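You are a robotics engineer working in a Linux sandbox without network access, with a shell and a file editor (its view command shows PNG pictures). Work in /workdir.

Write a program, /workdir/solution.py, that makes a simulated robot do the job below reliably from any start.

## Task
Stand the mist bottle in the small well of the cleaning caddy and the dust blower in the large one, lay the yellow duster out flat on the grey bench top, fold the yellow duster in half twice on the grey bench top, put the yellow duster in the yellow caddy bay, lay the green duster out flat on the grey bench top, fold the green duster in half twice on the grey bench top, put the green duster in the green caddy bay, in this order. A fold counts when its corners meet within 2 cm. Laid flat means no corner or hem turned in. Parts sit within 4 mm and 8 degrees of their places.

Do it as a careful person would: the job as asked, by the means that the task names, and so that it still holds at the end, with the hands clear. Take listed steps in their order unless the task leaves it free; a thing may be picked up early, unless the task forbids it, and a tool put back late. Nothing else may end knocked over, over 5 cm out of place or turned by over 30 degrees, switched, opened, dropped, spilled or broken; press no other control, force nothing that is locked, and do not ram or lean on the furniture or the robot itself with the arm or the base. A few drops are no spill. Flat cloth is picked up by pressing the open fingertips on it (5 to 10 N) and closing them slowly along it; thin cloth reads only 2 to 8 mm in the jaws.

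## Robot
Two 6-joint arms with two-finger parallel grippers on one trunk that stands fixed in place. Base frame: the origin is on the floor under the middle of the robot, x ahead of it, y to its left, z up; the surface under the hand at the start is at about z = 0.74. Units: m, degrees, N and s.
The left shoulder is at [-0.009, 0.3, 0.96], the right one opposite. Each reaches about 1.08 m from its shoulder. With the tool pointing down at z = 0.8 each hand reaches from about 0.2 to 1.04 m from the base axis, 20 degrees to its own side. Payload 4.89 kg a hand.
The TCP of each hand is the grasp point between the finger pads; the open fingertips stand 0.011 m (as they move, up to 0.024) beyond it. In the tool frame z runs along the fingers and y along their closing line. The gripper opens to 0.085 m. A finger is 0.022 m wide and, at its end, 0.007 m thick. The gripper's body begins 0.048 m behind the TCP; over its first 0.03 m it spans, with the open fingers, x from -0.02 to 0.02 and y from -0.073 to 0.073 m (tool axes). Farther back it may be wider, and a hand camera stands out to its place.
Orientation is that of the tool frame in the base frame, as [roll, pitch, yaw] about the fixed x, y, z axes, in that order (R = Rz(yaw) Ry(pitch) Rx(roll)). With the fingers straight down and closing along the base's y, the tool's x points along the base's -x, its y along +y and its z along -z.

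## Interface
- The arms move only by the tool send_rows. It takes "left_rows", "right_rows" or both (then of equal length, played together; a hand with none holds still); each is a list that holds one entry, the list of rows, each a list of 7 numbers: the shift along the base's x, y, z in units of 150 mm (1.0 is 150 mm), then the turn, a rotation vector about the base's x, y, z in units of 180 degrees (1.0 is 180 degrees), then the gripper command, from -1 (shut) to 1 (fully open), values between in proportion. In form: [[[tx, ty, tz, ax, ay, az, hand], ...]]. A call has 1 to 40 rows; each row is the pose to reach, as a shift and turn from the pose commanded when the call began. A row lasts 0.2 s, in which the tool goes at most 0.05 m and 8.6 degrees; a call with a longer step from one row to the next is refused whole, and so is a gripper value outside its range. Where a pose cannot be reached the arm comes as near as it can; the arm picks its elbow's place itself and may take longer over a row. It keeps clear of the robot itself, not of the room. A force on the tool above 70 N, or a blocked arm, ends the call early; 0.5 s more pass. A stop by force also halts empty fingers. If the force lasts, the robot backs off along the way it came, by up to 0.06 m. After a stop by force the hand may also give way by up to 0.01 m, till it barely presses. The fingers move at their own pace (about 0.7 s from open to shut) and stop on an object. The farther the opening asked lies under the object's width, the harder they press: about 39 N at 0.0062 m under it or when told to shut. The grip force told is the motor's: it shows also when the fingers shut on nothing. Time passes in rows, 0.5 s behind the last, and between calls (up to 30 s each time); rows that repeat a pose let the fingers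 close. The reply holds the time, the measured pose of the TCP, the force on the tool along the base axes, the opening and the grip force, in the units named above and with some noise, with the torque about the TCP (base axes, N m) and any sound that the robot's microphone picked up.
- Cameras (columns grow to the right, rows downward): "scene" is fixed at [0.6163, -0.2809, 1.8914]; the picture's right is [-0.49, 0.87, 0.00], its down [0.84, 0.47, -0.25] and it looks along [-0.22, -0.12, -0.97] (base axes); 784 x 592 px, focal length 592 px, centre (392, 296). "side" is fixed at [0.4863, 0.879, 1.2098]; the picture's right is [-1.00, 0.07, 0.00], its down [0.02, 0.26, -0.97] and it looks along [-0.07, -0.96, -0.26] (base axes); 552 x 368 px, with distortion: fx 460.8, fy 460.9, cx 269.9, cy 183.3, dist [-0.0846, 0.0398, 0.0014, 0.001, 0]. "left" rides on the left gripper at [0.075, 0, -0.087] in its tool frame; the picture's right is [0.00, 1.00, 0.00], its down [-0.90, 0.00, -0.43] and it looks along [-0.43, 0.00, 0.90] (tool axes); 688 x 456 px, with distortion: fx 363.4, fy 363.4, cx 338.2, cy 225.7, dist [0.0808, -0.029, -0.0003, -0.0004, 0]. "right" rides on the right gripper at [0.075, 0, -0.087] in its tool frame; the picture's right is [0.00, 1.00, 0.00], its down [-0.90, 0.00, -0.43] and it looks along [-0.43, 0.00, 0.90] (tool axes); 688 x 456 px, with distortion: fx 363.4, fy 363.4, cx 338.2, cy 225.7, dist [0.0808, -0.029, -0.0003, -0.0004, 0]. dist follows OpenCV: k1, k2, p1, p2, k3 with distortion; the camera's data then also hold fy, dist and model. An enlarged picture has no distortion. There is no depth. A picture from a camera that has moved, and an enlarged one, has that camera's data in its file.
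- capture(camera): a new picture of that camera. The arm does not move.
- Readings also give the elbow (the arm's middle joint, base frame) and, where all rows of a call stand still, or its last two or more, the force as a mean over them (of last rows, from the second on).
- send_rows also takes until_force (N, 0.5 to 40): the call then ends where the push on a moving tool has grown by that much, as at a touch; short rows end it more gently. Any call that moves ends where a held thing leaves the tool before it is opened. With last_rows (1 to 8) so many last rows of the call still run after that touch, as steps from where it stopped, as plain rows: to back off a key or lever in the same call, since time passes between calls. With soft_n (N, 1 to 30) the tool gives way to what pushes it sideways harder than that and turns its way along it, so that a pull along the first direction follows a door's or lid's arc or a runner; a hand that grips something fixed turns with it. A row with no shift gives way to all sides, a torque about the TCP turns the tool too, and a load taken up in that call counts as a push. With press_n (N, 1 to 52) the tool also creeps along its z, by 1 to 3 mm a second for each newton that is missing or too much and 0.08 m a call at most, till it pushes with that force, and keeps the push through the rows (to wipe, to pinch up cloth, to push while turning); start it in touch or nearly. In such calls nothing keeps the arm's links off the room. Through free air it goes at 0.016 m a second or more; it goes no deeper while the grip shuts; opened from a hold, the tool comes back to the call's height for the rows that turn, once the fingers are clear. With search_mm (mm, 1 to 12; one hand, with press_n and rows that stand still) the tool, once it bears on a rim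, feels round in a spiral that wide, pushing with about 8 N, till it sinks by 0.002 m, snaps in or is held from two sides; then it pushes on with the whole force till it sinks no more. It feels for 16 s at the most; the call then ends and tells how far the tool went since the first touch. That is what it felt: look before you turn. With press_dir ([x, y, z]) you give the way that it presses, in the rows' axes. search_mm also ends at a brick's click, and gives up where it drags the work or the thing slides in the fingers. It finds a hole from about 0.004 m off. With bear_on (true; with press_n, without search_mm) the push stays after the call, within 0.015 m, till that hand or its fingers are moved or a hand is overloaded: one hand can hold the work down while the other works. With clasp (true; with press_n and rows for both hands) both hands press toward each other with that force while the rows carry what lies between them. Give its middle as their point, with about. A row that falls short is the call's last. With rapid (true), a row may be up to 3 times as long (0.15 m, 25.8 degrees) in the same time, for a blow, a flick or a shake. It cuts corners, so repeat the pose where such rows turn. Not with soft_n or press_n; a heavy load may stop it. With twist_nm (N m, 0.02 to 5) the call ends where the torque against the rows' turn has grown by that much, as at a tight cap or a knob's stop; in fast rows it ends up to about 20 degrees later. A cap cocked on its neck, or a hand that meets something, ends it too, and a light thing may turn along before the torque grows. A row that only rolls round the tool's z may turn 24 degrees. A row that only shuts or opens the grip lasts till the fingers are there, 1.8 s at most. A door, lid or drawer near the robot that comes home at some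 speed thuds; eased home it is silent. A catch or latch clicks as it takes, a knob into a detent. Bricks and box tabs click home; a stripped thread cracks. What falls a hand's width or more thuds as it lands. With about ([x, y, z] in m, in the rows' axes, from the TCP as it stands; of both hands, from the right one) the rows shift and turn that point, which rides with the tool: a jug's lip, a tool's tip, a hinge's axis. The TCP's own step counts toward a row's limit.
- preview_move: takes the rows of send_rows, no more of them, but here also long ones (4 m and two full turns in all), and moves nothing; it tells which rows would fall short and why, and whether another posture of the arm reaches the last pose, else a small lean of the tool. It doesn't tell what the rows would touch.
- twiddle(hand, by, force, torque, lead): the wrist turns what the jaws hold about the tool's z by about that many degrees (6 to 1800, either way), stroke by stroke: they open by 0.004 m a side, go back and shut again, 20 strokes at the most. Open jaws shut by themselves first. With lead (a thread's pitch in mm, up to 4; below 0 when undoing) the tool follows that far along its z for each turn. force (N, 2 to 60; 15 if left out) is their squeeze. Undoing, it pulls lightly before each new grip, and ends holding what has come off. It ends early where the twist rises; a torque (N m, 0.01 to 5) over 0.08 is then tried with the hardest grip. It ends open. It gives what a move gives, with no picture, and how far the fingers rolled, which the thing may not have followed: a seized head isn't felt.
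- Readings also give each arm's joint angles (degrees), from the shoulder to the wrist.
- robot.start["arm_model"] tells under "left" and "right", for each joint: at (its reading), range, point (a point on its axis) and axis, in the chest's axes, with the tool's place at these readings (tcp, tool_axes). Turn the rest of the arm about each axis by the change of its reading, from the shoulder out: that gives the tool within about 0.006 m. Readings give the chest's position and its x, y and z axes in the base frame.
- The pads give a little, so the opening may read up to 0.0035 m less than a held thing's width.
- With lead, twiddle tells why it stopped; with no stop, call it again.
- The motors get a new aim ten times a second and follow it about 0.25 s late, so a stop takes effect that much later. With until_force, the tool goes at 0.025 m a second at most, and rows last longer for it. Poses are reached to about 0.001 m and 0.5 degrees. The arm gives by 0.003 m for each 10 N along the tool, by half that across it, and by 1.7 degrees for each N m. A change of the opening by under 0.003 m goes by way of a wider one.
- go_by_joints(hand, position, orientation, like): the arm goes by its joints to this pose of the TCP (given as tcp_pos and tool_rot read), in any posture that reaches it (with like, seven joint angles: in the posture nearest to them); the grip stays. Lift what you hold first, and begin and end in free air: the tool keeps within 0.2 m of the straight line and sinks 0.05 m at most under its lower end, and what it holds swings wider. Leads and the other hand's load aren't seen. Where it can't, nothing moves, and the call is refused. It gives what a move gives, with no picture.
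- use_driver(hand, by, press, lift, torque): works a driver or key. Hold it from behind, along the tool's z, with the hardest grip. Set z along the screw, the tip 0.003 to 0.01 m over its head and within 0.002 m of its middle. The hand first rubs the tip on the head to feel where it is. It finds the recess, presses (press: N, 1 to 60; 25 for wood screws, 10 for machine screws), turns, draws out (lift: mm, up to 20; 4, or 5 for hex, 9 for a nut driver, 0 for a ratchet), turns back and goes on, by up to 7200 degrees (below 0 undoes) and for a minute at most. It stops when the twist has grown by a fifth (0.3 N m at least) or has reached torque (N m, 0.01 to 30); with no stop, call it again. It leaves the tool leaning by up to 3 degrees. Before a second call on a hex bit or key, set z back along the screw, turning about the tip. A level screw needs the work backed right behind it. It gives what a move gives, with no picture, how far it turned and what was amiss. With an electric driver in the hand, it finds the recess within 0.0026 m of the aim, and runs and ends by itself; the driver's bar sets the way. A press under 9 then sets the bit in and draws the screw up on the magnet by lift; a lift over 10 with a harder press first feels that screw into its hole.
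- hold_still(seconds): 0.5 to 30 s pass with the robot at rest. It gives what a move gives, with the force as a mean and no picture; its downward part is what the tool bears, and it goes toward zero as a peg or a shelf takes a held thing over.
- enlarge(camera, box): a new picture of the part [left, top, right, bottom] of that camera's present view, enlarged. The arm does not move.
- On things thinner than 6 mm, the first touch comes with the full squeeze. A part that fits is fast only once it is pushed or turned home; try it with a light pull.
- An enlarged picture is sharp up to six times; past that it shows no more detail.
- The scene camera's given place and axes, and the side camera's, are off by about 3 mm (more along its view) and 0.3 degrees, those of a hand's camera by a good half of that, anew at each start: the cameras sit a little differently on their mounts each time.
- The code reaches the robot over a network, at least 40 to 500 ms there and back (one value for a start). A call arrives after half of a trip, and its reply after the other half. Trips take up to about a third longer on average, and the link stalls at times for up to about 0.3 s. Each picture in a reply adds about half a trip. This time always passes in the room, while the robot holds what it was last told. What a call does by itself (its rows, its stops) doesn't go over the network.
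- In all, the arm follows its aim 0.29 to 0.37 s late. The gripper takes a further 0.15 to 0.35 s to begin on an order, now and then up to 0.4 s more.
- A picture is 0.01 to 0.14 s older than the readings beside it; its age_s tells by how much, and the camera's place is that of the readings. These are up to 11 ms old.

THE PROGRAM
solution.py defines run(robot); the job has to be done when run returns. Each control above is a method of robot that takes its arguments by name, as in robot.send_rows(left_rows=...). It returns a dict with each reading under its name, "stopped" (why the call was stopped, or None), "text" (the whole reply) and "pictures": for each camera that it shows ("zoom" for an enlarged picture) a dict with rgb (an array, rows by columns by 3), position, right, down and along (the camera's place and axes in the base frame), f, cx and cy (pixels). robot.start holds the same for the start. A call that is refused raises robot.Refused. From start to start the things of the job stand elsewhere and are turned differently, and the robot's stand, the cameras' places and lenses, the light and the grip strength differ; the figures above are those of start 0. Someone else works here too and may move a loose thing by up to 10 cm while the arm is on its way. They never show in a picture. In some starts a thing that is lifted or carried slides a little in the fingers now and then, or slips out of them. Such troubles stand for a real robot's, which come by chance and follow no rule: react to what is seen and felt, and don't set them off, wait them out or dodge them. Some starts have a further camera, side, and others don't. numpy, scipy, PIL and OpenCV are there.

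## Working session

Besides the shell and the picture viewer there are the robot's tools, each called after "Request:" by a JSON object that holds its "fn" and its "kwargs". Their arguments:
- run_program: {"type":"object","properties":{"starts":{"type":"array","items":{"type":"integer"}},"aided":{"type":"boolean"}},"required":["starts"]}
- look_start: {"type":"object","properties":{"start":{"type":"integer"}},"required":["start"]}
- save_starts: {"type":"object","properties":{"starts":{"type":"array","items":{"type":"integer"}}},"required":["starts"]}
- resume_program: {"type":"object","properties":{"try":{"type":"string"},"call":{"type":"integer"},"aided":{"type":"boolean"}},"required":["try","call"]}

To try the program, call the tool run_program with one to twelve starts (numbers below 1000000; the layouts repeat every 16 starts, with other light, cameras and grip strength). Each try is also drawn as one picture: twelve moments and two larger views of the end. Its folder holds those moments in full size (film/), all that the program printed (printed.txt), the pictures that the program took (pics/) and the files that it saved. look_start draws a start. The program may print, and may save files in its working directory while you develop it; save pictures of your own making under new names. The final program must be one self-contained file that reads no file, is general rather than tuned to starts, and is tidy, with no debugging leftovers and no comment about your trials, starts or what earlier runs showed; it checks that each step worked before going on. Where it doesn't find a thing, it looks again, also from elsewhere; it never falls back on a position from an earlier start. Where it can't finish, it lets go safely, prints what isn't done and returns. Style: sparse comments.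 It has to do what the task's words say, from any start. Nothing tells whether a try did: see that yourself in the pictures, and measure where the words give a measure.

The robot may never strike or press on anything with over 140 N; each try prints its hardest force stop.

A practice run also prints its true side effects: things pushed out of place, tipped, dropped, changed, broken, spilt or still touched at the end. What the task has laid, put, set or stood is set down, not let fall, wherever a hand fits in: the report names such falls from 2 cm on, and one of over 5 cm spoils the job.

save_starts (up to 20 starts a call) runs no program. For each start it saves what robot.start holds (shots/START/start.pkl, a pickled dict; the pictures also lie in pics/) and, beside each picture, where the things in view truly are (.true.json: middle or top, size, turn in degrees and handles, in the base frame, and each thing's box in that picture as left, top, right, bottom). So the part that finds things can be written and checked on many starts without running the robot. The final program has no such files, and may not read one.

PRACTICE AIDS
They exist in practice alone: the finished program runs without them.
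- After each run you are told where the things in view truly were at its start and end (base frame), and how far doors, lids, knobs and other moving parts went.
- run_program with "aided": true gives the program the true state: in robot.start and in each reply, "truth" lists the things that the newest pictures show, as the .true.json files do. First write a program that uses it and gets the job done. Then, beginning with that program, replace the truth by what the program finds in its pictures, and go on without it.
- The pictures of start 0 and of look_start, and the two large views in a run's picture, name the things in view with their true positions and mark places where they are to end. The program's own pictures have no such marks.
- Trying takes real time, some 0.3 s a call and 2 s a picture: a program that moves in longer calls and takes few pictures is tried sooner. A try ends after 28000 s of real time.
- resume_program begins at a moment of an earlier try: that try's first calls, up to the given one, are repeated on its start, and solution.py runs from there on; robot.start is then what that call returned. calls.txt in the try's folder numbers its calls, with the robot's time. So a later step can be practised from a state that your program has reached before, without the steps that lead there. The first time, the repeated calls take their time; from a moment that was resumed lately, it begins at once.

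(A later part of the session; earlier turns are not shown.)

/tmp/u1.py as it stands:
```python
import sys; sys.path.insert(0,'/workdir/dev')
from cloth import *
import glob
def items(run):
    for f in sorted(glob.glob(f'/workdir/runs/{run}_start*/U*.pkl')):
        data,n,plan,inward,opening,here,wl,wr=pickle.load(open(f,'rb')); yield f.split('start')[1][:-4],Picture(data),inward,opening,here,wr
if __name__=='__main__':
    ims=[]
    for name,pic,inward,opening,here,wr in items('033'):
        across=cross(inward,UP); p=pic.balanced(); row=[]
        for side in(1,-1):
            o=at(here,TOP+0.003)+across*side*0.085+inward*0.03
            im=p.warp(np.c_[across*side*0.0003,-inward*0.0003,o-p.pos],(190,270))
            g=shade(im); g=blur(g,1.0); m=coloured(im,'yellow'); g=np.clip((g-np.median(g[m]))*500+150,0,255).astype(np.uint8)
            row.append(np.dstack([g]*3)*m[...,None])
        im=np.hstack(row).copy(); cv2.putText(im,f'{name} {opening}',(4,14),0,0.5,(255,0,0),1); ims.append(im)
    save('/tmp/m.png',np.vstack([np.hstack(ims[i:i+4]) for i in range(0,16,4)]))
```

```bash
cd /workdir; cat dev/lib.py dev/hands.py dev/job.py; cat /tmp/u2.py
```

```text
import functools
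import itertools
from collections import namedtuple

import numpy as np
import cv2
from scipy import ndimage
from scipy.optimize import minimize
from scipy.spatial.transform import Rotation as Rot

TOP = 0.74
FELT = TOP + 0.0025
SIDE = {'left': 1.0, 'right': -1.0}
OTHER = {'left': 'right', 'right': 'left'}
UP = np.array([0.0, 0.0, 1.0])
XY = np.array([1.0, 1.0, 0.0])
SHUT = -1.0
SHOULDER = np.array([0.06, -0.42, 0.96])


def vec(*a):
    return np.array(a, float)


def at(p, z):
    return vec(p[0], p[1], z)


def norm(v):
    return float(np.linalg.norm(v))


def unit(v):
    return np.asarray(v, float) / max(norm(v), 1e-9)


def cross(a, b):
    return vec(a[1] * b[2] - a[2] * b[1], a[2] * b[0] - a[0] * b[2], a[0] * b[1] - a[1] * b[0])


def heading(d):
    return float(np.degrees(np.arctan2(d[1], d[0])))


def way(deg):
    return vec(np.cos(np.radians(deg)), np.sin(np.radians(deg)), 0)


def wrap(deg, period=360.0):
    return (deg + period / 2) % period - period / 2


def turn(axis, deg):
    return cv2.Rodrigues(unit(axis) * np.radians(deg))[0]


def degrees(R):
    return float(np.degrees(np.arccos(np.clip((np.trace(R) - 1) / 2, -1, 1))))


def ramp(x, zero, one):
    return np.clip((x - zero) / (one - zero), 0, 1)


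def righting(axis):
    """The shortest turn that stands this axis upright."""
    return turn(cross(axis, UP) + vec(1e-9, 0, 0), np.degrees(np.arccos(np.clip(axis[2], -1, 1))))


def down(yaw=0.0, lean=0.0, toward=None):
    """Tool pointing down, its fingertips leaning toward a heading (by default away from its camera)."""
    R = turn(UP, yaw) @ np.diag([-1.0, 1.0, -1.0])
    return turn(way((yaw if toward is None else toward) - 90), lean) @ R


def jaw(opening):
    return float(np.clip(opening / 0.0425 - 1, -1, 1))


def tip(opening):
    """How far the fingertips stand beyond the TCP."""
    return 0.024 - 0.057 * (1 - np.sqrt(1 - (opening / 0.114 - 0.105) ** 2))


def wrist(hand, p, R):
    """The wrist's three joints from the tool back, the distance from the shoulder, and the last joint's angle."""
    m = vec(1, -SIDE[hand], 1)
    z, x = R[:, 2] * m, R[:, 0] * m
    c = (p - 0.242 * R[:, 2]) * m - SHOULDER
    pan = np.arctan2(c[1], c[0]) - np.arcsin(min(1, 0.134 / np.hypot(c[0], c[1])))
    across = vec(-np.sin(pan), np.cos(pan), 0)
    w = unit(cross(z, across))
    joints = np.array([c, c - 0.1 * w, c - 0.1 * w - 0.134 * across])
    return (joints + SHOULDER) * m, norm(joints[2]), np.degrees(np.arctan2(cross(-w, x) @ z, -w @ x))


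def stretch(hand, p, R):
    return wrist(hand, p, R)[1:]


def placed(balls, p, R):
    return np.c_[p + balls[:, :3] @ R.T, balls[:, 3]]


def gripper(p, R, opening=0.0):
    """Balls (x, y, z, radius) that stand for a gripper with its camera."""
    w, end = opening / 2, tip(opening)
    finger = [(-0.005, w + 0.004, end - 0.006, 0.008), (0.005, w + 0.004, end - 0.006, 0.008), (0, w + 0.004, end - 0.018, 0.012),
              (0, w + 0.008, end - 0.038, 0.015), (0, 0.017 + 0.85 * w, -0.045, 0.018), (0, 0.049 + 0.2 * w, -0.073, 0.017)]
    rest = [(0, 0, -0.07, 0.028), (0.08, 0, -0.1, 0.028), (-0.043, 0, -0.093, 0.026)]
    rest += [(0, 0, z, 0.045) for z in (-0.105, -0.14, -0.18, -0.22, -0.26)]
    return placed(np.array(finger + [(x, -y, z, r) for x, y, z, r in finger] + rest), p, R)


def body(hand, p, R, opening=0.0):
    """Balls that stand for a gripper and its arm."""
    joints, span, _ = wrist(hand, p, R)
    shoulder = SHOULDER * vec(1, -SIDE[hand], 1)
    u = unit(joints[2] - shoulder)
    bend = np.sqrt(max(0.0, 0.409 ** 2 - (span / 2) ** 2))
    chain = [*joints, (joints[2] + shoulder) / 2 + bend * unit(UP - u[2] * u)]
    links = np.vstack([np.linspace(a, b, n, endpoint=False) for a, b, n in zip(chain, chain[1:], (2, 3, 7))])
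    aside = 1.45 * (joints[1] - joints[2])
    upper = np.linspace(chain[3] + aside, shoulder + aside, 4)[:3]
    links = np.vstack([links, joints[1] + 0.2 * (joints[1] - joints[0]), chain[3], chain[3] + aside / 2, upper])
    return np.vstack([gripper(p, R, opening), np.c_[links, np.full(len(links), 0.058)]])


def gap(a, b):
    return float((np.linalg.norm(a[:, None, :3] - b[None, :, :3], axis=2) - a[:, None, 3] - b[None, :, 3]).min())


def block(middle, size, yaw, top, rounding=0.0):
    return [middle[0], middle[1], size[0] / 2, size[1] / 2, *way(yaw)[:2], top, rounding]


def frame(middle, size, yaw, top, thick):
    """The four walls of an open box."""
    return [block(at(middle, 0) + way(yaw + 90 * k) * (size[k % 2] - thick) / 2, (thick, size[1 - k % 2]), yaw + 90 * k, top)
            for k in range(4)]


def outside(a, b):
    """The signed distance from a corner, given those from its two faces."""
    return np.hypot(np.maximum(a, 0), np.maximum(b, 0)) + np.minimum(np.maximum(a, b), 0)


class Room(dict):
    """Named lists of upright blocks that the arms keep clear of."""

    def gaps(self, balls, without=()):
        x, y, long, wide, c, s, top, rounding = np.array([b for k, v in self.items() if k not in without for b in v]).T
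        dx, dy = balls[:, :1] - x, balls[:, 1:2] - y
        level = outside(np.abs(dx * c + dy * s) - long, np.abs(dy * c - dx * s) - wide) - rounding
        return outside(level, balls[:, 2:3] - top).min(1) - balls[:, 3]

    def gap(self, balls):
        return float(self.gaps(balls).min())


def outward(hand, p):
    return heading(p[:2] - vec(0.06, 0.42 * SIDE[hand]))


def reaching(hand, p, R, limit=0.8):
    """R, leaned away from the shoulder as far as it takes to reach p."""
    axis = way(outward(hand, p) - 90)
    for lean in range(0, 62, 2):
        S = turn(axis, lean) @ R
        if stretch(hand, p, S)[0] < limit:
            break
    return S


def touching(p, R, opening, z=FELT):
    """The TCP's place when the fingertips stand on height z round p."""
    return at(p, z + 0.011 * abs(R[2, 0])) - R[:, 2] * tip(opening)


class Picture:
    def __init__(self, data):
        self.data = data
        self.rgb = data['rgb']
        self.pos = np.array(data['position'], float)
        self.axes = np.array([data['right'], data['down'], data['along']], float)
        self.f = vec(data['f'], data.get('fy', data['f']))
        self.centre = vec(data['cx'], data['cy'])
        self.dist = np.array(data.get('dist', np.zeros(5)), float)
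        self.K = np.array([[self.f[0], 0, self.centre[0]], [0, self.f[1], self.centre[1]], [0, 0, 1]])

    def project(self, points):
        q = (np.asarray(points) - self.pos) @ self.axes.T
        n = np.clip(q[..., :2] / np.maximum(q[..., 2:], 1e-3), -1.4, 1.4)
        if self.dist.any():
            k1, k2, p1, p2, _ = self.dist
            x, y = n[..., 0], n[..., 1]
            r2 = x * x + y * y
            k = 1 + k1 * r2 + k2 * r2 * r2
            n = np.stack([x * k + 2 * p1 * x * y + p2 * (r2 + 2 * x * x),
                          y * k + p1 * (r2 + 2 * y * y) + 2 * p2 * x * y], -1)
        return n * self.f + self.centre

    def ray(self, uv):
        uv = np.asarray(uv, float)
        n = cv2.undistortPoints(uv.reshape(-1, 1, 2), self.K, self.dist).reshape(-1, 2)
        return (np.c_[n, np.ones(len(n))] @ self.axes).reshape(uv.shape[:-1] + (3,))

    def onto(self, uv, z):
        d = self.ray(uv)
        return self.pos + d * ((z - self.pos[2]) / d[..., 2])[..., None]

    def warp(self, rays, size):
        """The picture seen along rays @ (column, row, 1); black where it does not reach."""
        H = np.linalg.inv(self.axes @ rays)
        maps = cv2.initUndistortRectifyMap(self.K, self.dist, H, np.eye(3), size, cv2.CV_32FC1)
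        x, y, z = (a * np.arange(size[0]) + b * np.arange(size[1])[:, None] + c for a, b, c in self.axes @ rays)
        return cv2.remap(self.rgb, *maps, cv2.INTER_LINEAR) * (np.maximum(np.abs(x), np.abs(y)) < 1.3 * z)[..., None]

    def flat(self, grid, z):
        """The picture laid on a level raster at height z."""
        return self.warp(np.c_[(0, -grid.res, 0), (-grid.res, 0, 0), at(grid.high, z) - self.pos], grid.shape[::-1])

    def balanced(self):
        """The picture with its light greys made neutral and of one brightness."""
        pixels = self.rgb[::4, ::4].reshape(-1, 3).astype(np.float32)
        grey = pixels[np.ptp(pixels, axis=1) < 0.27 * pixels.max(1)]
        light = grey[grey.sum(1) >= np.percentile(grey.sum(1), 70)] if len(grey) else pixels + 1
        return Picture({**self.data, 'rgb': np.clip(self.rgb * (170 / np.median(light, 0)), 0, 255).astype(np.uint8)})

    def toward(self, point, half, n):
        """An n by n picture, from the same place, of what lies within half of the point."""
        along = unit(point - self.pos)
        right = unit(cross(self.axes[1], along))
        view = Picture(dict(rgb=None, position=self.pos, right=right, down=cross(along, right), along=along,
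                            f=n / 2 * norm(point - self.pos) / half, cx=n / 2, cy=n / 2))
        view.rgb = self.warp(view.axes.T @ np.array([[1, 0, -n / 2], [0, 1, -n / 2], [0, 0, view.f[0]]]), (n, n))
        return view


class Grid:
    """A level raster seen from above: rows run toward -x, columns toward -y."""

    def __init__(self, low, high, res):
        self.res, self.high = res, vec(high[0], high[1])
        self.shape = tuple(np.ceil((self.high - np.asarray(low)[:2]) / res).astype(int))

    def points(self, z):
        r, c = np.indices(self.shape, np.float32)
        return np.stack([self.high[0] - r * self.res, self.high[1] - c * self.res, np.full_like(r, z)], -1)

    def cell(self, p):
        """Column and row."""
        return ((self.high - np.asarray(p)[..., :2]) / self.res)[..., ::-1]

    def place(self, cell):
        return self.high - np.asarray(cell, float)[..., ::-1] * self.res


def blur(image, sigma):
    return cv2.GaussianBlur(image, (0, 0), sigma)


def disc(radius):
    return cv2.getStructuringElement(cv2.MORPH_ELLIPSE, (2 * int(radius) + 1,) * 2)


def largest(mask):
    n, labels, stats, _ = cv2.connectedComponentsWithStats(mask.astype(np.uint8))
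    return labels == 1 + np.argmax(stats[1:, 4]) if n > 1 else mask.astype(bool)


HUES = {'yellow': (15, 34, 120), 'green': (46, 82, 70), 'blue': (99, 116, 85), 'red': (170, 10, 110)}


def coloured(rgb, colour):
    low, high, least = HUES[colour]
    h, s, v = cv2.split(cv2.cvtColor(rgb, cv2.COLOR_RGB2HSV))
    return ((h.astype(int) - low) % 180 <= (high - low) % 180) & (s > least) & (v > 20)


def shade(rgb):
    return np.log(cv2.cvtColor(rgb, cv2.COLOR_RGB2GRAY).astype(np.float32) + 4)


def grain(rgb):
    """The fine texture along the rows, at an even contrast."""
    g = blur(shade(rgb), 0.7)
    g -= cv2.GaussianBlur(g, (21, 1), 2.5)
    return g / (np.sqrt(blur(g * g, 2.5)) + 0.002)


class Relief:
    """A duster's outline and heights over the bench, from two pictures taken side by side."""

    def __init__(self, a, b, grid, colour, tallest, hidden):
        self.grid = grid
        first, second = a.flat(grid, TOP), b.flat(grid, TOP)
        tinted = coloured(first, colour) & ~hidden
        self.patches = cv2.morphologyEx(tinted.astype(np.uint8), cv2.MORPH_OPEN, disc(0.004 / grid.res)) > 0
        seen = tinted & (cv2.dilate(largest(self.patches).astype(np.uint8), disc(0.004 / grid.res)) > 0)
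        A, B = grain(first), grain(second)
        base, above = a.pos[1] - b.pos[1], a.pos[2] - TOP
        shifts = np.arange(-3, abs(base) * tallest / (above - tallest) / grid.res + 1).astype(int)
        power = blur(A * A, 4), blur(B * B, 4)
        score = []
        for s in shifts * int(np.sign(base)):
            score.append(blur(A * np.roll(B, s, 1), 4) / np.sqrt(power[0] * np.roll(power[1], s, 1) + 1e-6))
        score = np.array(score)
        k = np.clip(score.argmax(0), 1, len(shifts) - 2)
        lo, mid, hi = (np.take_along_axis(score, (k + i)[None], 0)[0] for i in (-1, 0, 1))
        shift = (shifts[k] + np.clip((lo - hi) / np.minimum(2 * (lo + hi - 2 * mid), -1e-6), -1, 1)) * grid.res
        height = cv2.medianBlur((above * shift / (abs(base) + shift)).astype(np.float32), 5)
        sure = (cv2.erode(seen.astype(np.uint8), np.ones((11, 1))) > 0) & (mid > 0.4)
        if sure.any():
            height = height[tuple(ndimage.distance_transform_edt(~sure, return_distances=False, return_indices=True))]
            height += 0.003 - np.clip(np.percentile(height[sure], 1), -0.005, 0.003)
        self.rgb, self.mask, self.height, self.sure = first, seen, height, sure
        grey = shade(first)
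        self.lines = (blur(grey, 4) - blur(grey, 1.5)) * cv2.erode(seen.astype(np.uint8), disc(6))
        self.eye = a.pos

    def seen(self, image, points):
        cell = self.grid.cell(points)
        return ndimage.map_coordinates(image, [cell[..., 1], cell[..., 0]], order=1, mode='nearest')

    def behind(self, points):
        """Where the cloth above these points of the bench shows in the raster."""
        shown = points
        for _ in range(3):
            height = self.seen(self.height, shown)[..., None]
            shown = points + (points - self.eye) * XY * height / (self.eye[2] - TOP - height)
        return shown

    def at(self, points):
        return self.seen(self.height, self.behind(points))

    def covers(self, points):
        return self.seen(self.mask.astype(np.float32), self.behind(points))


class Outline:
    """A relief's rim in steps of 2 mm, anticlockwise from above, with its bends and how thick it is."""
    STEP = 0.002

    def __init__(self, relief):
        self.relief = relief
        res = relief.grid.res
        rim = max(cv2.findContours(relief.mask.astype(np.uint8), cv2.RETR_EXTERNAL, cv2.CHAIN_APPROX_NONE)[0], key=len)
        rim = ndimage.gaussian_filter1d(rim[:, 0].astype(float), 1.5, axis=0, mode='wrap')
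        s = np.r_[0, np.cumsum(np.linalg.norm(np.roll(rim, -1, 0) - rim, axis=1))] * res
        t = np.arange(0, s[-1], self.STEP)
        self.cells = np.stack([np.interp(t, s, np.r_[rim[:, k], rim[0, k]]) for k in (0, 1)], 1)
        flat = np.c_[relief.grid.place(self.cells), np.full(len(t), TOP)]
        self.n = len(t)
        along = np.roll(flat, -4, 0) - np.roll(flat, 4, 0)
        self.inward = np.cross(UP, along / np.linalg.norm(along, axis=1, keepdims=True))
        depths = np.arange(0.003, 0.031, 0.002)
        self.profile = relief.seen(relief.height, flat[:, None] + self.inward[:, None] * depths[:, None])
        edge = ndimage.median_filter(self.profile[:, 0], 11, mode='wrap')
        self.xy = (flat + (relief.eye - flat) * (edge / (relief.eye[2] - TOP))[:, None]) * XY
        self.thick = ndimage.median_filter(self.profile[:, :6].max(1), 5, mode='wrap')
        self.bend = self.turning(self.xy, 8)
        self.keenness = np.min([self.turning(flat, k) for k in (3, 7, 12)], axis=0)

    @staticmethod
    def turning(xy, k):
        a, b = xy - np.roll(xy, k, 0), np.roll(xy, -k, 0) - xy
        return np.degrees(np.arctan2(np.cross(a, b)[:, 2], (a * b).sum(1)))

    def peaks(self, least=45):
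        return np.flatnonzero((self.bend > least) & (self.bend == ndimage.maximum_filter1d(self.bend, 15, mode='wrap')))
< truncated lines 372-413 >
...(**rows, **options))['stopped']
            except self.robot.Refused as refusal:
                stopped = str(refusal)
                print('REFUSED', stopped)  #D
            if stopped:
                return stopped
        return None

    def pose(self, hand):
        return self.pos(hand), self.rot(hand), self.grip[hand]

    def rows(self, ways, speed=0.23, start=None):
        """Row by row through each hand's waypoints (place, orientation, grip); None or no entry keeps a value."""
        now = {h: start[h] if start else self.pose(h) for h in ways}
        poses = {h: [] for h in ways}
        for k in range(max(map(len, ways.values()))):
            if not any(k < len(points) and points[k] for points in ways.values()):
                continue
            goal, spin, n = {}, {}, 1
            for h, points in ways.items():
                asked = (*points[k], None, None, None)[:3] if k < len(points) else (None,) * 3
                goal[h] = tuple(old if new is None else new for new, old in zip(asked, now[h]))
                spin[h] = Rot.from_matrix(goal[h][1] @ now[h][1].T).as_rotvec()
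                n = max(n, norm(goal[h][0] - now[h][0]) / (0.2 * speed), np.degrees(norm(spin[h])) / 8)
            for h in ways:
                (p, R, g), (q, _, e) = now[h], goal[h]
                for f in np.linspace(0, 1, int(np.ceil(n)) + 1)[1:]:
                    poses[h].append((p + f * (q - p), cv2.Rodrigues(f * spin[h])[0] @ R, g + f * (e - g)))
            now = goal
        return poses

    def move(self, ways, speed=0.23, hold=0, **options):
        return self.play({h: rows + rows[-1:] * hold for h, rows in self.rows(ways, speed).items()}, **options)

    def see(self, camera):
        picture = Picture(self.note(self.robot.capture(camera=camera))['pictures'][camera])
        if camera in SIDE:
            self.mount[camera] = picture, self.pos(camera), self.rot(camera)
        return picture

    def expect(self, hand, pose=None):
        """The hand's camera as it now stands, or would at a pose, without taking a picture."""
        if hand not in self.mount:
            self.see(hand)
        old, p, R = self.mount[hand]
        q, S = (pose or self.pose(hand))[:2]
        view = Picture(old.data)
        view.pos, view.axes = q + S @ R.T @ (old.pos - p), old.axes @ R @ S.T
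        return view

    def zoom(self, hand, points):
        """An enlarged picture that holds these points."""
        view = self.expect(hand)
        size = vec(*view.rgb.shape[1::-1])
        uv = np.clip(view.project(points), 0, size)
        half = size * np.clip(max(np.ptp(uv, axis=0) / size), 1 / 6, 1) / 2
        middle = np.clip((uv.min(0) + uv.max(0)) / 2, half, size - half)
        box = [int(round(x)) for x in (*(middle - half), *(middle + half))]
        return Picture(self.note(self.robot.enlarge(camera=hand, box=box))['pictures']['zoom'])
from sight import *  #D
PARTS = (BOTTLE, BLOWER)
EYE, GAZE = vec(0.075, 0, -0.087), unit(vec(-0.43, 0, 0.9))


class Mishap(Exception):
    pass


def easy(hand, p, R):
    """Whether the arm takes this pose with room to spare, well ahead of the trunk."""
    joints, span, roll = wrist(hand, p, R)
    return 0.25 < span < 0.8 and -150 < roll < 160 and joints[:, 0].min() > 0.17


class Hands:
    """Moves that keep clear of the room and of the other arm."""

    def __init__(self, arms):
        self.a, self.mid = arms, 0.0
        self.room = Room(behind=[block((-0.72, 0), (1, 4), 0, 3)])

    def rest(self, hand):
        return [(vec(0.56, self.mid + 0.44 * SIDE[hand], 1.0), down(), 1.0)]

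    def clearance(self, ways, start=None, load=None, without=()):
        """The least room that is left on these ways; load gives the balls that a hand carries."""
        def gaps(row):
            balls = [np.vstack([body(h, p, R, (g + 1) * 0.0425), placed((load or {}).get(h, np.zeros((0, 4))), p, R)])
                     for h, (p, R, g) in zip(SIDE, row)]
            return np.r_[gap(*balls) - 0.008, [0.82 - stretch(h, p, R)[0] for h, (p, R, _) in zip(SIDE, row)],
                         self.room.gaps(np.vstack(balls), without)]

        now = {h: self.a.pose(h) for h in SIDE}
        poses = self.a.rows({h: ways.get(h, []) for h in SIDE}, 0.25, start or now)
        tight = 0 if start else np.minimum(0, gaps(now.values()) - 0.003)
        self.why = lambda: min(((g.min(), int(g.argmin()), row[0][0], row[1][0]) for row in zip(*poses.values()) for g in [gaps(row) - tight]), key=lambda x: x[0])  #D
        return min(((gaps(row) - tight).min() for row in zip(*poses.values())), default=1.0)

    def route(self, goals, start=None):
        """The clearance and the waypoints of a way to each hand's goals: up first, then round the other arm."""
        best = None
        for aside, height in ((0, 0.84), (0.1, 0.86), (0, 0.95), (0.2, 0.95)):
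            ways = {}
            for h, points in goals.items():
                (here, R, _), (q, S, g) = start[h] if start else self.a.pose(h), points[0]
                p, step = at(here, max(here[2], height)), vec(0, aside * SIDE[h], 0)
                q = at(q, max(q[2], height)) + step
                roll, half = stretch(h, q, S)[1] - stretch(h, p, R)[1], (p + step + q) / 2
                ways[h] = [(p, reaching(h, p, R, 0.812)) if p[2] > here[2] + 0.005 else (),
                           (p + step, reaching(h, p + step, R, 0.812)) if aside and p[2] < 0.99 else (),
                           (half, reaching(h, half, R @ turn(UP, -SIDE[h] * roll / 2), 0.812), g) if abs(roll) > 140 else (),
                           (q, reaching(h, q, S, 0.812), g), *(points if norm(q - points[0][0]) > 0.001 else [(), *points[1:]])]
            clear = self.clearance(ways, start)
            if not best or clear > best[0] + 0.002:
                best = clear, ways
            if clear > 0:
                break
        return best

    def travel(self, goals, **options):
        clear, ways = self.route(goals)
        if clear < 0: self.clearance(ways); log('TIGHT', self.why())  #D
        stopped = self.a.move(ways, **options)
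        short = max(norm(self.a.pos(h) - points[-1][0]) for h, points in goals.items())
        if stopped or short > 0.012:
            raise Mishap(stopped or 'out of reach')


class Lookout(Hands):
    """Finds the things on the bench and keeps the model of the room up to date."""

    def __init__(self, arms):
        super().__init__(arms)
        self.caddy, self.near, self.wall = None, 0.0, None
        self.guesses, self.heaps, self.stocktakes = {part: [] for part in PARTS}, {}, 0
        self.chance = np.random.default_rng(0)

    def overview(self):
        """Four pictures of the bench from high up, each time from somewhat elsewhere."""
        shift, pictures = (0, 0.07, -0.07)[self.stocktakes % 3], []
        self.stocktakes += 1
        for ys in ((0.33, -0.3), (0.03, -0.58)):
            self.travel({h: [(vec(0.345 + abs(shift) / 3, y + shift, 1.2), down(), 1.0)] for h, y in zip(SIDE, ys)}, hold=2)
            pictures += [self.a.see(h).balanced() for h in SIDE]
        return pictures

    def take_stock(self):
        pictures = self.overview()
        self.place_caddy(*find_caddy(pictures))
        if not self.wall:
            self.place_walls(*find_walls(pictures))
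        self.place_tub(pictures)
        response, basket = find_basket(pictures)
        if response > 0.35:
            yaw = heading(basket.R[:, 0])
            self.room['basket'] = [block(basket.p, np.add(BASKET, 0.02), yaw, BASKET_TOP + 0.005),
                                   block(basket.p, np.subtract(BASKET, 0.06), yaw, BASKET_TOP + 0.035)]
            self.room['beyond'] = [block((self.wall + 0.16, basket.p[1] + 0.64), (1, 1), 0, 3)]
            self.mid = min(0.0, basket.p[1] - 0.329)
        for part in PARTS:
            self.place_part(part, [pose for _, pose in part.search(pictures)[:2]])
        self.heaps = {colour: find_heap(pictures, colour, basket.p if response > 0.35 else None) for colour in BAYS}
        log('stock', 'wall', self.wall, 'basket', response, basket.p, 'mid', self.mid, self.heaps, {p.name: [(g.p, g.R[:, 2]) for g in v] for p, v in self.guesses.items()})  #D

    def place_caddy(self, quality, pose):
        log('caddy', quality, pose.p, heading(pose.R[:, 0]))  #D
        if quality < 0.4:
            raise Mishap('the caddy is out of sight')
        self.caddy, yaw = pose, heading(pose.R[:, 0])
        self.near = max(self.near, *[(pose.p + pose.R @ vec(BAY[0], y, 0))[0] + 0.001 for y in (-0.135, 0.135)])
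        self.room['caddy'] = [wall for colour in BAYS for wall in frame(self.bay(colour), BAY, yaw, RIM, 0.004)]
        self.room['caddy'] += [block(pose.p + pose.R @ at(PLATE, 0), 2 * np.array(PLATE[2:4]), yaw, PLATE[6])]
        self.room['caddy'] += [block(self.well(part), (0, 0), 0, RIM, part.radius + 0.005) for part in PARTS]

    def place_walls(self, response, ahead, right):
        if response < 0.3:
            raise Mishap('the wall is out of sight')
        self.wall = ahead
        self.room['walls'] = [block((ahead + 0.5, 0), (1, 4), 0, 3), block((0, right - 0.5), (4, 1), 0, 3)]

    def place_tub(self, pictures):
        response, tub = find_tub(pictures)
        log('tub', response, tub.p, heading(tub.R[:, 0]))  #D
        if response > 0.3:
            self.room['tub'] = frame(tub.p, np.add(TUB, 0.004), heading(tub.R[:, 0]), TUB_TOP, 0.019)

    def place_part(self, part, poses):
        self.guesses[part] = poses
        self.room[part.name] = part.blocks(poses[0]) if poses else []

    def bay(self, colour):
        return at(self.caddy.p + self.caddy.R @ BAYS[colour], FLOOR)

    def well(self, part):
        return at(self.caddy.p + self.caddy.R @ part.well, FLOOR)

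    def check_caddy(self, pictures):
        """Find the caddy anew, and shift each picture's camera so that they all agree on its place."""
        found = CADDY.fit(pictures, self.caddy, (0.003, 0.003, 0, 0, 0, 0.015))
        self.place_caddy(*(found if found[0] > 0.5 else max(found, find_caddy(pictures), key=lambda x: x[0])))
        for picture in pictures if len(pictures) > 1 else ():
            _, seen = CADDY.fit([picture], self.caddy, (0.002, 0.002, 0.002, 0, 0, 0.008))
            R = self.caddy.R @ seen.R.T
            log('  register', _, (seen.p - self.caddy.p) * 1000, heading(R[:, 0]))  #D
            picture.pos, picture.axes = self.caddy.p + R @ (picture.pos - seen.p), picture.axes @ R.T

    def views(self, hand, target, other):
        """(cost, two poses) from which a hand sees a point from two sides, past the balls of the other arm."""
        found = []
        for yaw, pitch in itertools.product(range(-180, 180, 15), (32, 48)):
            R = down(yaw, pitch - 25.5)
            eye = target - R @ GAZE * 0.3
            p = eye - R @ EYE
            if easy(hand, p, R):
                balls = body(hand, p, R, 0.085)
                line = np.c_[np.linspace(eye, target - R @ GAZE * 0.06, 13), np.full(13, 0.01)]
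                if self.room.gap(balls) > 0.02 and gap(balls, other) > 0.035:
                    hidden = gap(line, other) < 0 or self.room.gap(line) < 0
                    found.append((hidden + (48 - pitch) / 60 + 0.2 * self.chance.random(), yaw, stretch(hand, p, R)[1], (p, R, 1.0)))
        pairs = [(a[0] + b[0] + abs(abs(wrap(a[1] - b[1])) - 80) / 50 + degrees(a[3][1] @ self.a.rot(hand).T) / 300, a[3], b[3])
                 for a, b in itertools.permutations(found, 2) if abs(a[2] - b[2]) < 140 and abs(wrap(a[1] - b[1])) > 40]
        return sorted(pairs, key=lambda pair: pair[0])

    def inspect(self, target, holder=None):
        """Two close pictures of a point; a hand that holds something stays where it is."""
        options = []
        for hand in SIDE.keys() - {holder}:
            p, R, _ = self.a.pose(holder) if holder else self.rest(OTHER[hand])[0]
            options += [(*pair, hand) for pair in self.views(hand, target, body(OTHER[hand], p, R, 0.05))[:16]]
        for _, first, second, hand in sorted(options, key=lambda option: option[0]):
            goals = {h: [first] if h == hand else self.rest(h) for h in SIDE if h != holder}
            there = {h: goals[h][0] if h in goals else self.a.pose(h) for h in SIDE}
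            if self.route({hand: [second]}, there)[0] > 0 and self.route(goals)[0] > 0:
                self.travel(goals, hold=2)
                pictures = [self.a.see(hand).balanced()]
                self.travel({hand: [second]}, hold=2)
                log('inspect', hand, _, first[0], second[0])  #D
                return pictures + [self.a.see(hand).balanced()]
        raise Mishap('no view within reach')
from seat import *  #D
from cloth import *  #D


class Job(Seating, Laundry):
    def steps(self):
        """What is to be done, in order; each step tells whether it worked."""
        for part in PARTS:
            yield f'standing the {part.name} in its well', functools.partial(self.seat, part)
        for colour in BAYS:
            yield f'laying out, folding and stowing the {colour} duster', functools.partial(self.launder, colour)
        for colour in list(BAYS)[:-1]:
            yield f'the last check of the {colour} duster', functools.partial(self.recheck, colour)
        for part in PARTS:
            yield f'the last check of the {part.name}', functools.partial(self.seat, part)

    def withdraw(self):
        self.let_go()
        self.a.move(self.route({h: self.rest(h) for h in SIDE})[1])


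@guarded  #D
def run(robot):
    job = Job(Arms(robot))
    steps = list(job.steps())
    try:
        while steps:
            log('STEP', 'check' if 'last' in steps[0][0] else steps[0][0].split()[-2 if 'duster' in steps[0][0] else 3])  #D
            if not steps[0][1]():
                break
            steps.pop(0)
    finally:
        job.withdraw()
        log('END', len(steps))  #D
        for name, _ in steps:
            print('Not done:', name)
from u1 import *
def hem_ends(pic,colour,here,inward):
    out=[]
    for side in (1,-1):
        u=cross(inward,UP)*side
        rgb=pic.warp(np.c_[u*0.0005,inward*0.0005,at(here,TOP+0.003)+u*0.07-inward*0.04-pic.pos],(160,180))
        cloth=cv2.morphologyEx(coloured(rgb,colour).astype(np.uint8),cv2.MORPH_OPEN,disc(2))
        inside=cv2.erode(cloth,disc(5))>0
        g=cv2.GaussianBlur(shade(rgb),(0,0),sigmaX=0.8,sigmaY=2.5)
        drop=(np.roll(g,2,1)-np.roll(g,-2,1))*inside; drop[:,:2]=drop[:,-2:]=0
        rows=np.flatnonzero(inside.sum(1)>50)[-50:]
        ends=cloth[rows].sum(1)
        jut=(ends-drop[rows].argmax(1))*(drop[rows].max(1)>0.035)
        out.append((round(70+np.median(ends)/2),np.median(jut)/2,np.median(drop[rows].max(1)).round(3)))
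    return out
for name,pic,inward,opening,here,wr in items('033'): print(name,opening,[tuple(map(float,x)) for x in hem_ends(pic.balanced(),'yellow',here,inward)])
```

```bash
cd /workdir; sed -n 286,552p dev/cloth.py
```

```text
            spots = [vec(x, y + s * 0.055 * SIDE[hand], 1.135) for s in (-1, 1)]
            R = reaching(hand, spots[0], down())
            if x < 0.27 or a.expect(hand, (spots[1], R)).project(vec(low[0], y, TOP))[1] > -5:
                break
        grid = Grid(low, high, 0.0008)
        corners = [vec(x, y + s * (high[1] - y), TOP) for x in (low[0], high[0]) for s in (-0.9, 0.9)]
        self.travel({hand: [(spots[1], R, 1.0)], OTHER[hand]: self.rest(OTHER[hand])}, hold=2)
        first = a.zoom(hand, corners)
        a.move({hand: [(spots[0], R)]}, hold=2)
        second = a.zoom(hand, corners)
        relief = Relief(first, second, grid, colour, tallest, self.walls(colour, first.pos, grid))
        self.n += 1; self.name = f'L{self.n:02d}'; self.last = relief  #D
        pickle.dump((first.data, second.data, grid, colour, self.caddy), open(self.name + '.pkl', 'wb')); save(self.name + '.png', draw(relief))  #D
        if relief.mask.sum() * grid.res ** 2 < 0.003:
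            self.astray = True
            raise Mishap('the duster is out of sight')
        try:
            v = Duster(relief)
        except (ValueError, IndexError, cv2.error):
            raise Mishap('the outline is unclear')
        log('look', self.name, hand, 'area', v.share, 'sides', v.sides, 'top', v.top, 'wavy', v.wavy, 'blunt', v.blunt, 'keen', v.keen.round(), (v.stack_gap() and 0) or (v.terms * 1000).round() if v.share < 0.35 and v.stack_gap() < 1 else '', 'gaps', v.strip_gap(), v.stack_gap())  #D
        return v

    def walls(self, colour, eye, grid):
        """Where the walls of a bay show in a raster of the bench."""
        mask = np.zeros(grid.shape, np.uint8)
        for wall in frame(self.bay(colour), BAY, heading(self.caddy.R[:, 0]), RIM, 0.004):
            points = cuboid(wall, FLOOR)
            cells = grid.cell(points + (points - eye) * points[:, 2:] / (eye[2] - TOP - points[:, 2:]))
            cv2.fillConvexPoly(mask, cv2.convexHull(cells.round().astype(np.int32)), 1)
        return cv2.dilate(mask, disc(2)) > 0

    def watch_caddy(self):
        """Find the caddy anew from right above it."""
        self.travel({'right': [(at(self.caddy.p + vec(-0.04, -0.03, 0), 1.135), down(), 1.0)], 'left': self.rest('left')}, hold=2)
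        self.check_caddy([self.a.see('right').balanced()])

    def look(self, colour):
        return self.survey(colour, (self.near - 0.03, self.focus - 0.29), (self.wall + 0.02, self.focus + 0.29))

    def mark(self, v, text, plan=None):  #D
        marks = [('l', v.xy[k], v.xy[k] - v.inward[k] * 0.004, (0, 255, 0)) for k in range(0, v.n, 3) if v.thick[k] < 0.007]  #D
        marks += [('t', v.xy[i], f'{q:.1f}') for i, q in v.corners.items() if q > 0.1]  #D
        marks += [('l', s.middle - s.inner * 0.02, s.middle + s.inner * 0.02, (255, 0, 255) if h == 'left' else (0, 255, 255)) for h, s in (plan or {}).items()]  #D
        save(self.name + '.png', draw(v.relief, marks + [('T', v.relief.grid.high - vec(0.035, 0.02), text)]))  #D

    def fetch(self, colour, opening, force):
        """Find a duster, take it by an outlying part, away from the other one, and trail it on the strip."""
        self.take_stock()
        place = self.heaps[colour]
        if place is None:
            raise Mishap('the duster is out of sight')
        v = self.survey(colour, place[:2] - 0.17, place[:2] + 0.17, 0.09)
        grid = v.relief.grid
        other = coloured(v.relief.rgb, 'green' if colour == 'yellow' else 'yellow').astype(np.uint8)
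        apart = (ndimage.distance_transform_edt(cv2.morphologyEx(other, cv2.MORPH_OPEN, disc(4)) == 0) * grid.res
                 if other.sum() > 500 else np.ones(grid.shape))
        spots = []
        for i, depth in itertools.product(range(0, v.n, 8), (0.03, 0.05)):
            u = v.inward[i]
            p = v.xy[i] + u * depth
            off = 1 - v.relief.covers(p + np.outer(np.linspace(-0.6, 0.6, 9), u * opening)).mean()
            crowded = max(0, 0.08 - v.relief.seen(apart, v.relief.behind(p[None]))[0])
            spots.append(Spot(p, u, 3 * off + 25 * crowded - 8 * norm(p - v.middle) + 0.2 * self.chance.random(), 0))
        spots.sort(key=lambda spot: spot.cost)
        for _, plan in itertools.chain.from_iterable(self.plans([spots[i:i + 30]], opening, TOP + 0.012) for i in range(0, len(spots), 30)):
            (hand, stance), = plan.items()
            z = TOP + max(0.012, v.relief.at(stance.middle[None])[0] - 0.02)
            if self.route(self.above(plan, opening, z))[0] > 0:
                self.mark(v, 'fetch', plan)  #D
                self.pinch(plan, opening, z, force)
                self.carry({hand: self.held(hand, at(stance.middle, TOP + 0.47), stance.R)}, speed=0.15, hold=2)
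                log('lifted', state(self.a, hand))  #D
                self.astray = False
                return self.trail(hand, opening, -SIDE[hand], 0.47)
        raise Mishap('no hold within reach')

    def trail(self, hand, opening, s, height=0.32):
        """Hang what one hand holds and draw it out along the strip, toward the left or (s < 0) the right."""
        a = self.a
        R, here = a.rot(hand), self.tips(hand)
        x = self.near + 0.16
        top = vec(x, self.mid - 0.27 * s, TOP + max(0.37, height - 0.04))
        half = SIDE[hand] * (stretch(hand, a.pos(hand), R)[1] - stretch(hand, a.pos(hand), down())[1]) / 2
        apex = here + (top - here) * vec(1, 1, 0) * min(0.4, 0.1 / norm((top - here)[:2]))
        log('trail', hand, s)  #D
        self.focus, self.released = self.mid, np.zeros((1, 3))
        self.carry(*[{hand: self.held(hand, q, S)} for q, S in (
            (at(here, max(here[2], TOP + 0.07)), R), (at(apex, TOP + height), down(half)), (top, down()),
            (vec(x, self.mid + 0.07 * s, TOP + 0.05), down()), (vec(x, self.mid + 0.18 * s, FELT + 0.004), down()))])
        if abs(a.rot(hand)[2, 1]) < 0.04:
            self.unpinch({hand: vec(0, -s, 0)}, opening)
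        else:
            a.move({hand: [(None, None, jaw(opening))]})

    def abreast(self, plan, centre, d, spin, rest=0):
        """Poses that hold the pinches d apart across the bench, once turned by spin less rest."""
        return {h: self.held(h, centre + way(90 - rest) * SIDE[h] * d / 2, turn(UP, spin - rest) @ s.R) for h, s in plan.items()}

    def lifting(self, plan, opening):
        """The turn, the distance between the pinches and the steps that hang the cloth between both hands."""
        left, right = (at(plan[h].middle + plan[h].inner * opening / 2, FELT) for h in SIDE)
        spin, d, centre = wrap(90 - heading(left - right)), norm(left - right), (left + right) / 2
        top = vec(self.near + 0.1, self.mid, TOP + 0.33)
        steps = [self.abreast(plan, centre + UP * 0.04, d, spin, spin)]
        steps += [self.abreast(plan, centre + (top - centre) * vec(f, f, min(1, 1.5 * f)), d, spin, spin * (1 - f))
                  for f in (0.25, 0.5, 0.75, 1)]
        return spin, top, steps

    def choose(self, v, opening, widest, stale):
        """The best two-handed hold that the arms can take and lift, and whether it is laid away from the robot."""
        best, again = None, np.linalg.norm(v.xy[:, None] - self.released, axis=2).min(1) < 0.085
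        options = [(promise - stale * (again[i] and again[j]) + 0.12 * self.chance.random(), i, j) for promise, i, j in v.pairs(widest)]
        for promise, i, j in sorted(options, reverse=True)[:6]:
            if best and promise < best[0]:
                break
            out, tried = cross(unit(v.xy[j] - v.xy[i]), UP), 0
            for cost, plan in self.plans([v.spots(i, opening), v.spots(j, opening)], opening):
                spin = wrap(90 - heading(plan['left'].middle - plan['right'].middle))
                if abs(spin) > 115 or not all(-150 < 20 + SIDE[h] * (wrap(s.yaw) + spin) < 160 for h, s in plan.items()):
                    continue
                away = (turn(UP, spin) @ out)[0] > 0
                worth = promise - 0.15 * cost - abs(spin) / 1500
                tried += 1
                if tried > 12:
                    break
                if best and worth < best[0]:
                    continue
                steps = self.lifting(plan, opening)[2]
                if (self.clearance({h: [s[h] for s in steps] for h in SIDE}, steps[0]) > 0
                        and self.route(self.above(plan, opening))[0] > 0):
                    best = worth, plan, away
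            log('option', promise, v.xy[i][:2], v.xy[j][:2], tried, best and best[0])  #D
        return best and best[1:]

    def spread(self, plan, away, opening):
        """Hang what both hands hold, draw it taut, swing it out and lay it down with the held side leading."""
        a = self.a
        spin, top, steps = self.lifting(plan, opening)
        self.focus = self.mid
        self.carry(*steps, speed=0.2)
        if (a.force('right') - a.force('left'))[1] < 4:
            a.move({h: [pose] for h, pose in self.abreast(plan, top, 0.38, spin).items()}, speed=0.025, until_force=2.5)
        d, pull = norm(self.tips('left') - self.tips('right')), (a.force('right') - a.force('left'))[1] / 2
        log('taut', d, 'pull', pull, 'spin', spin, 'away', away, a.width('left'), a.width('right'))  #D
        self.check(SIDE)
        d -= 0.003 + max(pull, 0) * 0.001
        inner = {h: turn(UP, spin) @ s.inner for h, s in plan.items()}
        foot = 0.022 + opening * max(abs(u[0]) for u in inner.values())
        if away:
            ahead, start, back, end = 1, self.near + 0.23, self.near - 0.01, self.wall - 0.025 - foot
        else:
            ahead, start, back, end = -1, self.near + 0.05, self.wall - 0.06, self.near + 0.012 + foot
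        while self.room.gap(np.vstack([body(h, p, R) for h, (p, R, _) in self.abreast(plan, vec(back, self.mid, TOP + 0.28), d, spin).items()])) < 0.01 and back > self.near:
            back -= 0.005
        steps = [self.abreast(plan, vec(x, self.mid, TOP + z), d, spin)
                 for x, z in ((start, 0.31), (back, 0.285), (end - 0.03 * ahead, 0.04), (end + 0.008 * ahead, 0.03), (end, 0.012))]
        level = {h: self.level(h, vec(end, self.mid + SIDE[h] * (d / 2 - 0.006), FELT + 0.003), s.yaw + spin, s.lean) for h, s in plan.items()}
        opened = {h: (p - inner[h] * (opening / 2 + 0.006), R, jaw(opening)) for h, (p, R, _) in level.items()}
        neat = (max(abs(R[2, 1]) for _, R, _ in level.values()) < 0.04
                and self.clearance({h: [level[h], opened[h]] for h in SIDE}, steps[-2]) > 0)
        self.carry(steps[0], speed=0.15)
        self.carry(*steps[1:4], speed=0.55, rapid=True)
        self.carry(level if neat else steps[4], speed=0.08)
        self.released = np.array([self.tips(h) * XY for h in SIDE])
        log('laid', neat, state(a, 'left'), state(a, 'right'))  #D
        if neat:
            self.unpinch(inner, opening, 0.006)
        else:
            a.move({h: [(None, None, jaw(0.025))] for h in SIDE})
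        return d

    def shake_out(self, v, widest, stale, opening, force):
        """Spread the cloth from two holds no wider apart than given, or else trail it from one; tell the width."""
        choice = self.choose(v, opening, widest, stale)
        if choice:
            self.mark(v, 'spread', choice[0])  #D
            self.pinch(choice[0], opening, force=force)
            return self.spread(*choice, opening)
        holds = v.holds()
        for i in sorted(holds, key=lambda i: -holds[i] - 3 * norm(v.xy[i] - v.middle) - 0.3 * self.chance.random()):
            for _, plan in itertools.islice(self.plans([v.spots(i, opening)], opening), 6):
                (hand, stance), = plan.items()
                if self.route(self.above(plan, opening))[0] > 0:
                    self.mark(v, 'trail', plan)  #D
                    self.pinch(plan, opening, force=force)
                    self.trail(hand, opening, -np.sign(stance.R[:, 1] @ stance.inner))
                    return 0.0
        raise Mishap('no hold within reach')

    def stroke(self, v, places, slides):
        """Press shut fingertips on two places and slide them; tell whether the arms could."""
        a = self.a
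        spots = [[Spot(p, way(heading(u) + x), 0.1 * (x != 0)) for x in (0, 45, -45, 90)] for p, u in zip(places, slides)]
        for _, plan in itertools.islice(self.plans(spots, 0.0), 20):
            above = self.above(plan, 0.0)
            slide = {h: slides[int(norm(s.middle - places[0]) > 1e-6)] for h, s in plan.items()}
            start = {h: (*above[h][-1][:2], SHUT) for h in SIDE}
            if self.clearance({h: [(start[h][0] + slide[h] - UP * 0.005,)] for h in plan}, start) > 0 and self.route(above)[0] > 0:
                self.mark(v, 'stroke', plan)  #D
                self.travel(above)
                self.press(plan, 4)
                a.move({h: [(a.pos(h) + slide[h],)] for h in plan}, speed=0.025, press_n=4, press_dir=DOWNWARD)
                log('drawn', slides, *[state(a, h) for h in plan])  #D
                a.move({h: [(a.pos(h) + UP * 0.025,)] for h in plan})
                return True
        log('cannot draw')  #D
        return False

    def draw_out(self, v, pair):
        """Slide two corners to where those of a flat duster would lie."""
        ends = np.array([v.tips[k] + unit(v.square.mean(0) - v.square[k]) * (0.016 if v.keen[k] > KEEN else 0.035) for k in pair])
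        apart = unit(ends[1] - ends[0])
        slides = v.square[pair,] - v.tips[pair,]
        slides += np.outer((-0.5, 0.5), apart) * (v.slack(*pair) + 0.006) - np.outer(slides @ apart, apart)
        x = (v.tips[pair,] + slides)[:, 0]
        slides[:, 0] += max(0, self.near + 0.02 - x.min()) - max(0, x.max() - self.wall + 0.03)
        return self.stroke(v, ends, slides)

    def smooth(self, v):
        for first in sorted(itertools.combinations(range(4), 2), key=lambda pair: -v.slack(*pair))[:3]:
            if self.draw_out(v, first):
                rest = tuple(k for k in range(4) if k not in first)
                if v.slack(*rest) > 0.012:
                    self.draw_out(v, rest)
                return True
        return False

    def flatten(self, colour, folded, tries=60):
        """Work the duster till it lies flat; give the look that shows it so."""
        rounds, idle, mishaps, best, width, smoothed = 0, 0, 0, 0.0, 0.0, []
        patience = 6 if folded else 12
        for _ in range(tries):
            if time.time() - T0 > P['limit']: raise TimeoutError  #D
            try:
                if self.astray:
                    self.fetch(colour, *(LIGHT if folded and not mishaps else (0.045, 7)))
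                    folded = False
                v = self.look(colour)
                if v.flat(np.clip(rounds / patience - 0.1 + P.get('lee', 0), 0, 1)) and not folded:
                    return v
                if v.share > 0.8 and v.sides.min() > SIZE - 0.075 and not folded:
                    rounds, smoothed = rounds + 1, smoothed + [v.share]
                    tucked = v.turned.max() > (0.011 if len(smoothed) > 1 else 0.02 if v.share > 0.93 else 1)
                    if not tucked and len(smoothed) <= 5 and np.sum(np.diff(smoothed) < 0.01) < 2 and self.smooth(v):
                        continue
                diagonal = width > 0.25 and v.share < 0.6
                idle = 0 if v.share > best + 0.05 else idle + (not diagonal or idle == 0)
                smoothed, best = [], max(best, v.share)
                stuck = idle > (1 if v.share < 0.6 else 3) and v.share < 0.8 or folded and v.share < 0.3
                widest = 0.8 * np.ptp(v.xy[:, 1]) if diagonal else 0.315 if v.share > 0.38 else 1.0
                light = (v.share < 0.3 or v.share < 0.52 and (folded or idle > 0)) and not mishaps
                if light: log('LIGHT')  #D
                if folded and v.share < 0.56:
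                    loose = -SPINE if v.share > 0.38 else way(-45)
                    v.corners = {i: 1.0 for i in v.corners if (v.xy[i] - v.middle) @ loose > 0.04}
                width, mishaps, folded = self.shake_out(v, 0 if stuck else widest, 0.4 * min(idle, 2), *(LIGHT if light else (0.05, 6))), 0, False
                if not width:
                    best, idle = 0.0, 0
            except Mishap as e:  #D
                log('MISHAP', e, state(self.a, 'left'), state(self.a, 'right'))  #D
            #F except Mishap:
                self.let_go()
                mishaps += 1
                self.astray |= mishaps % 3 == 0
        return None
```

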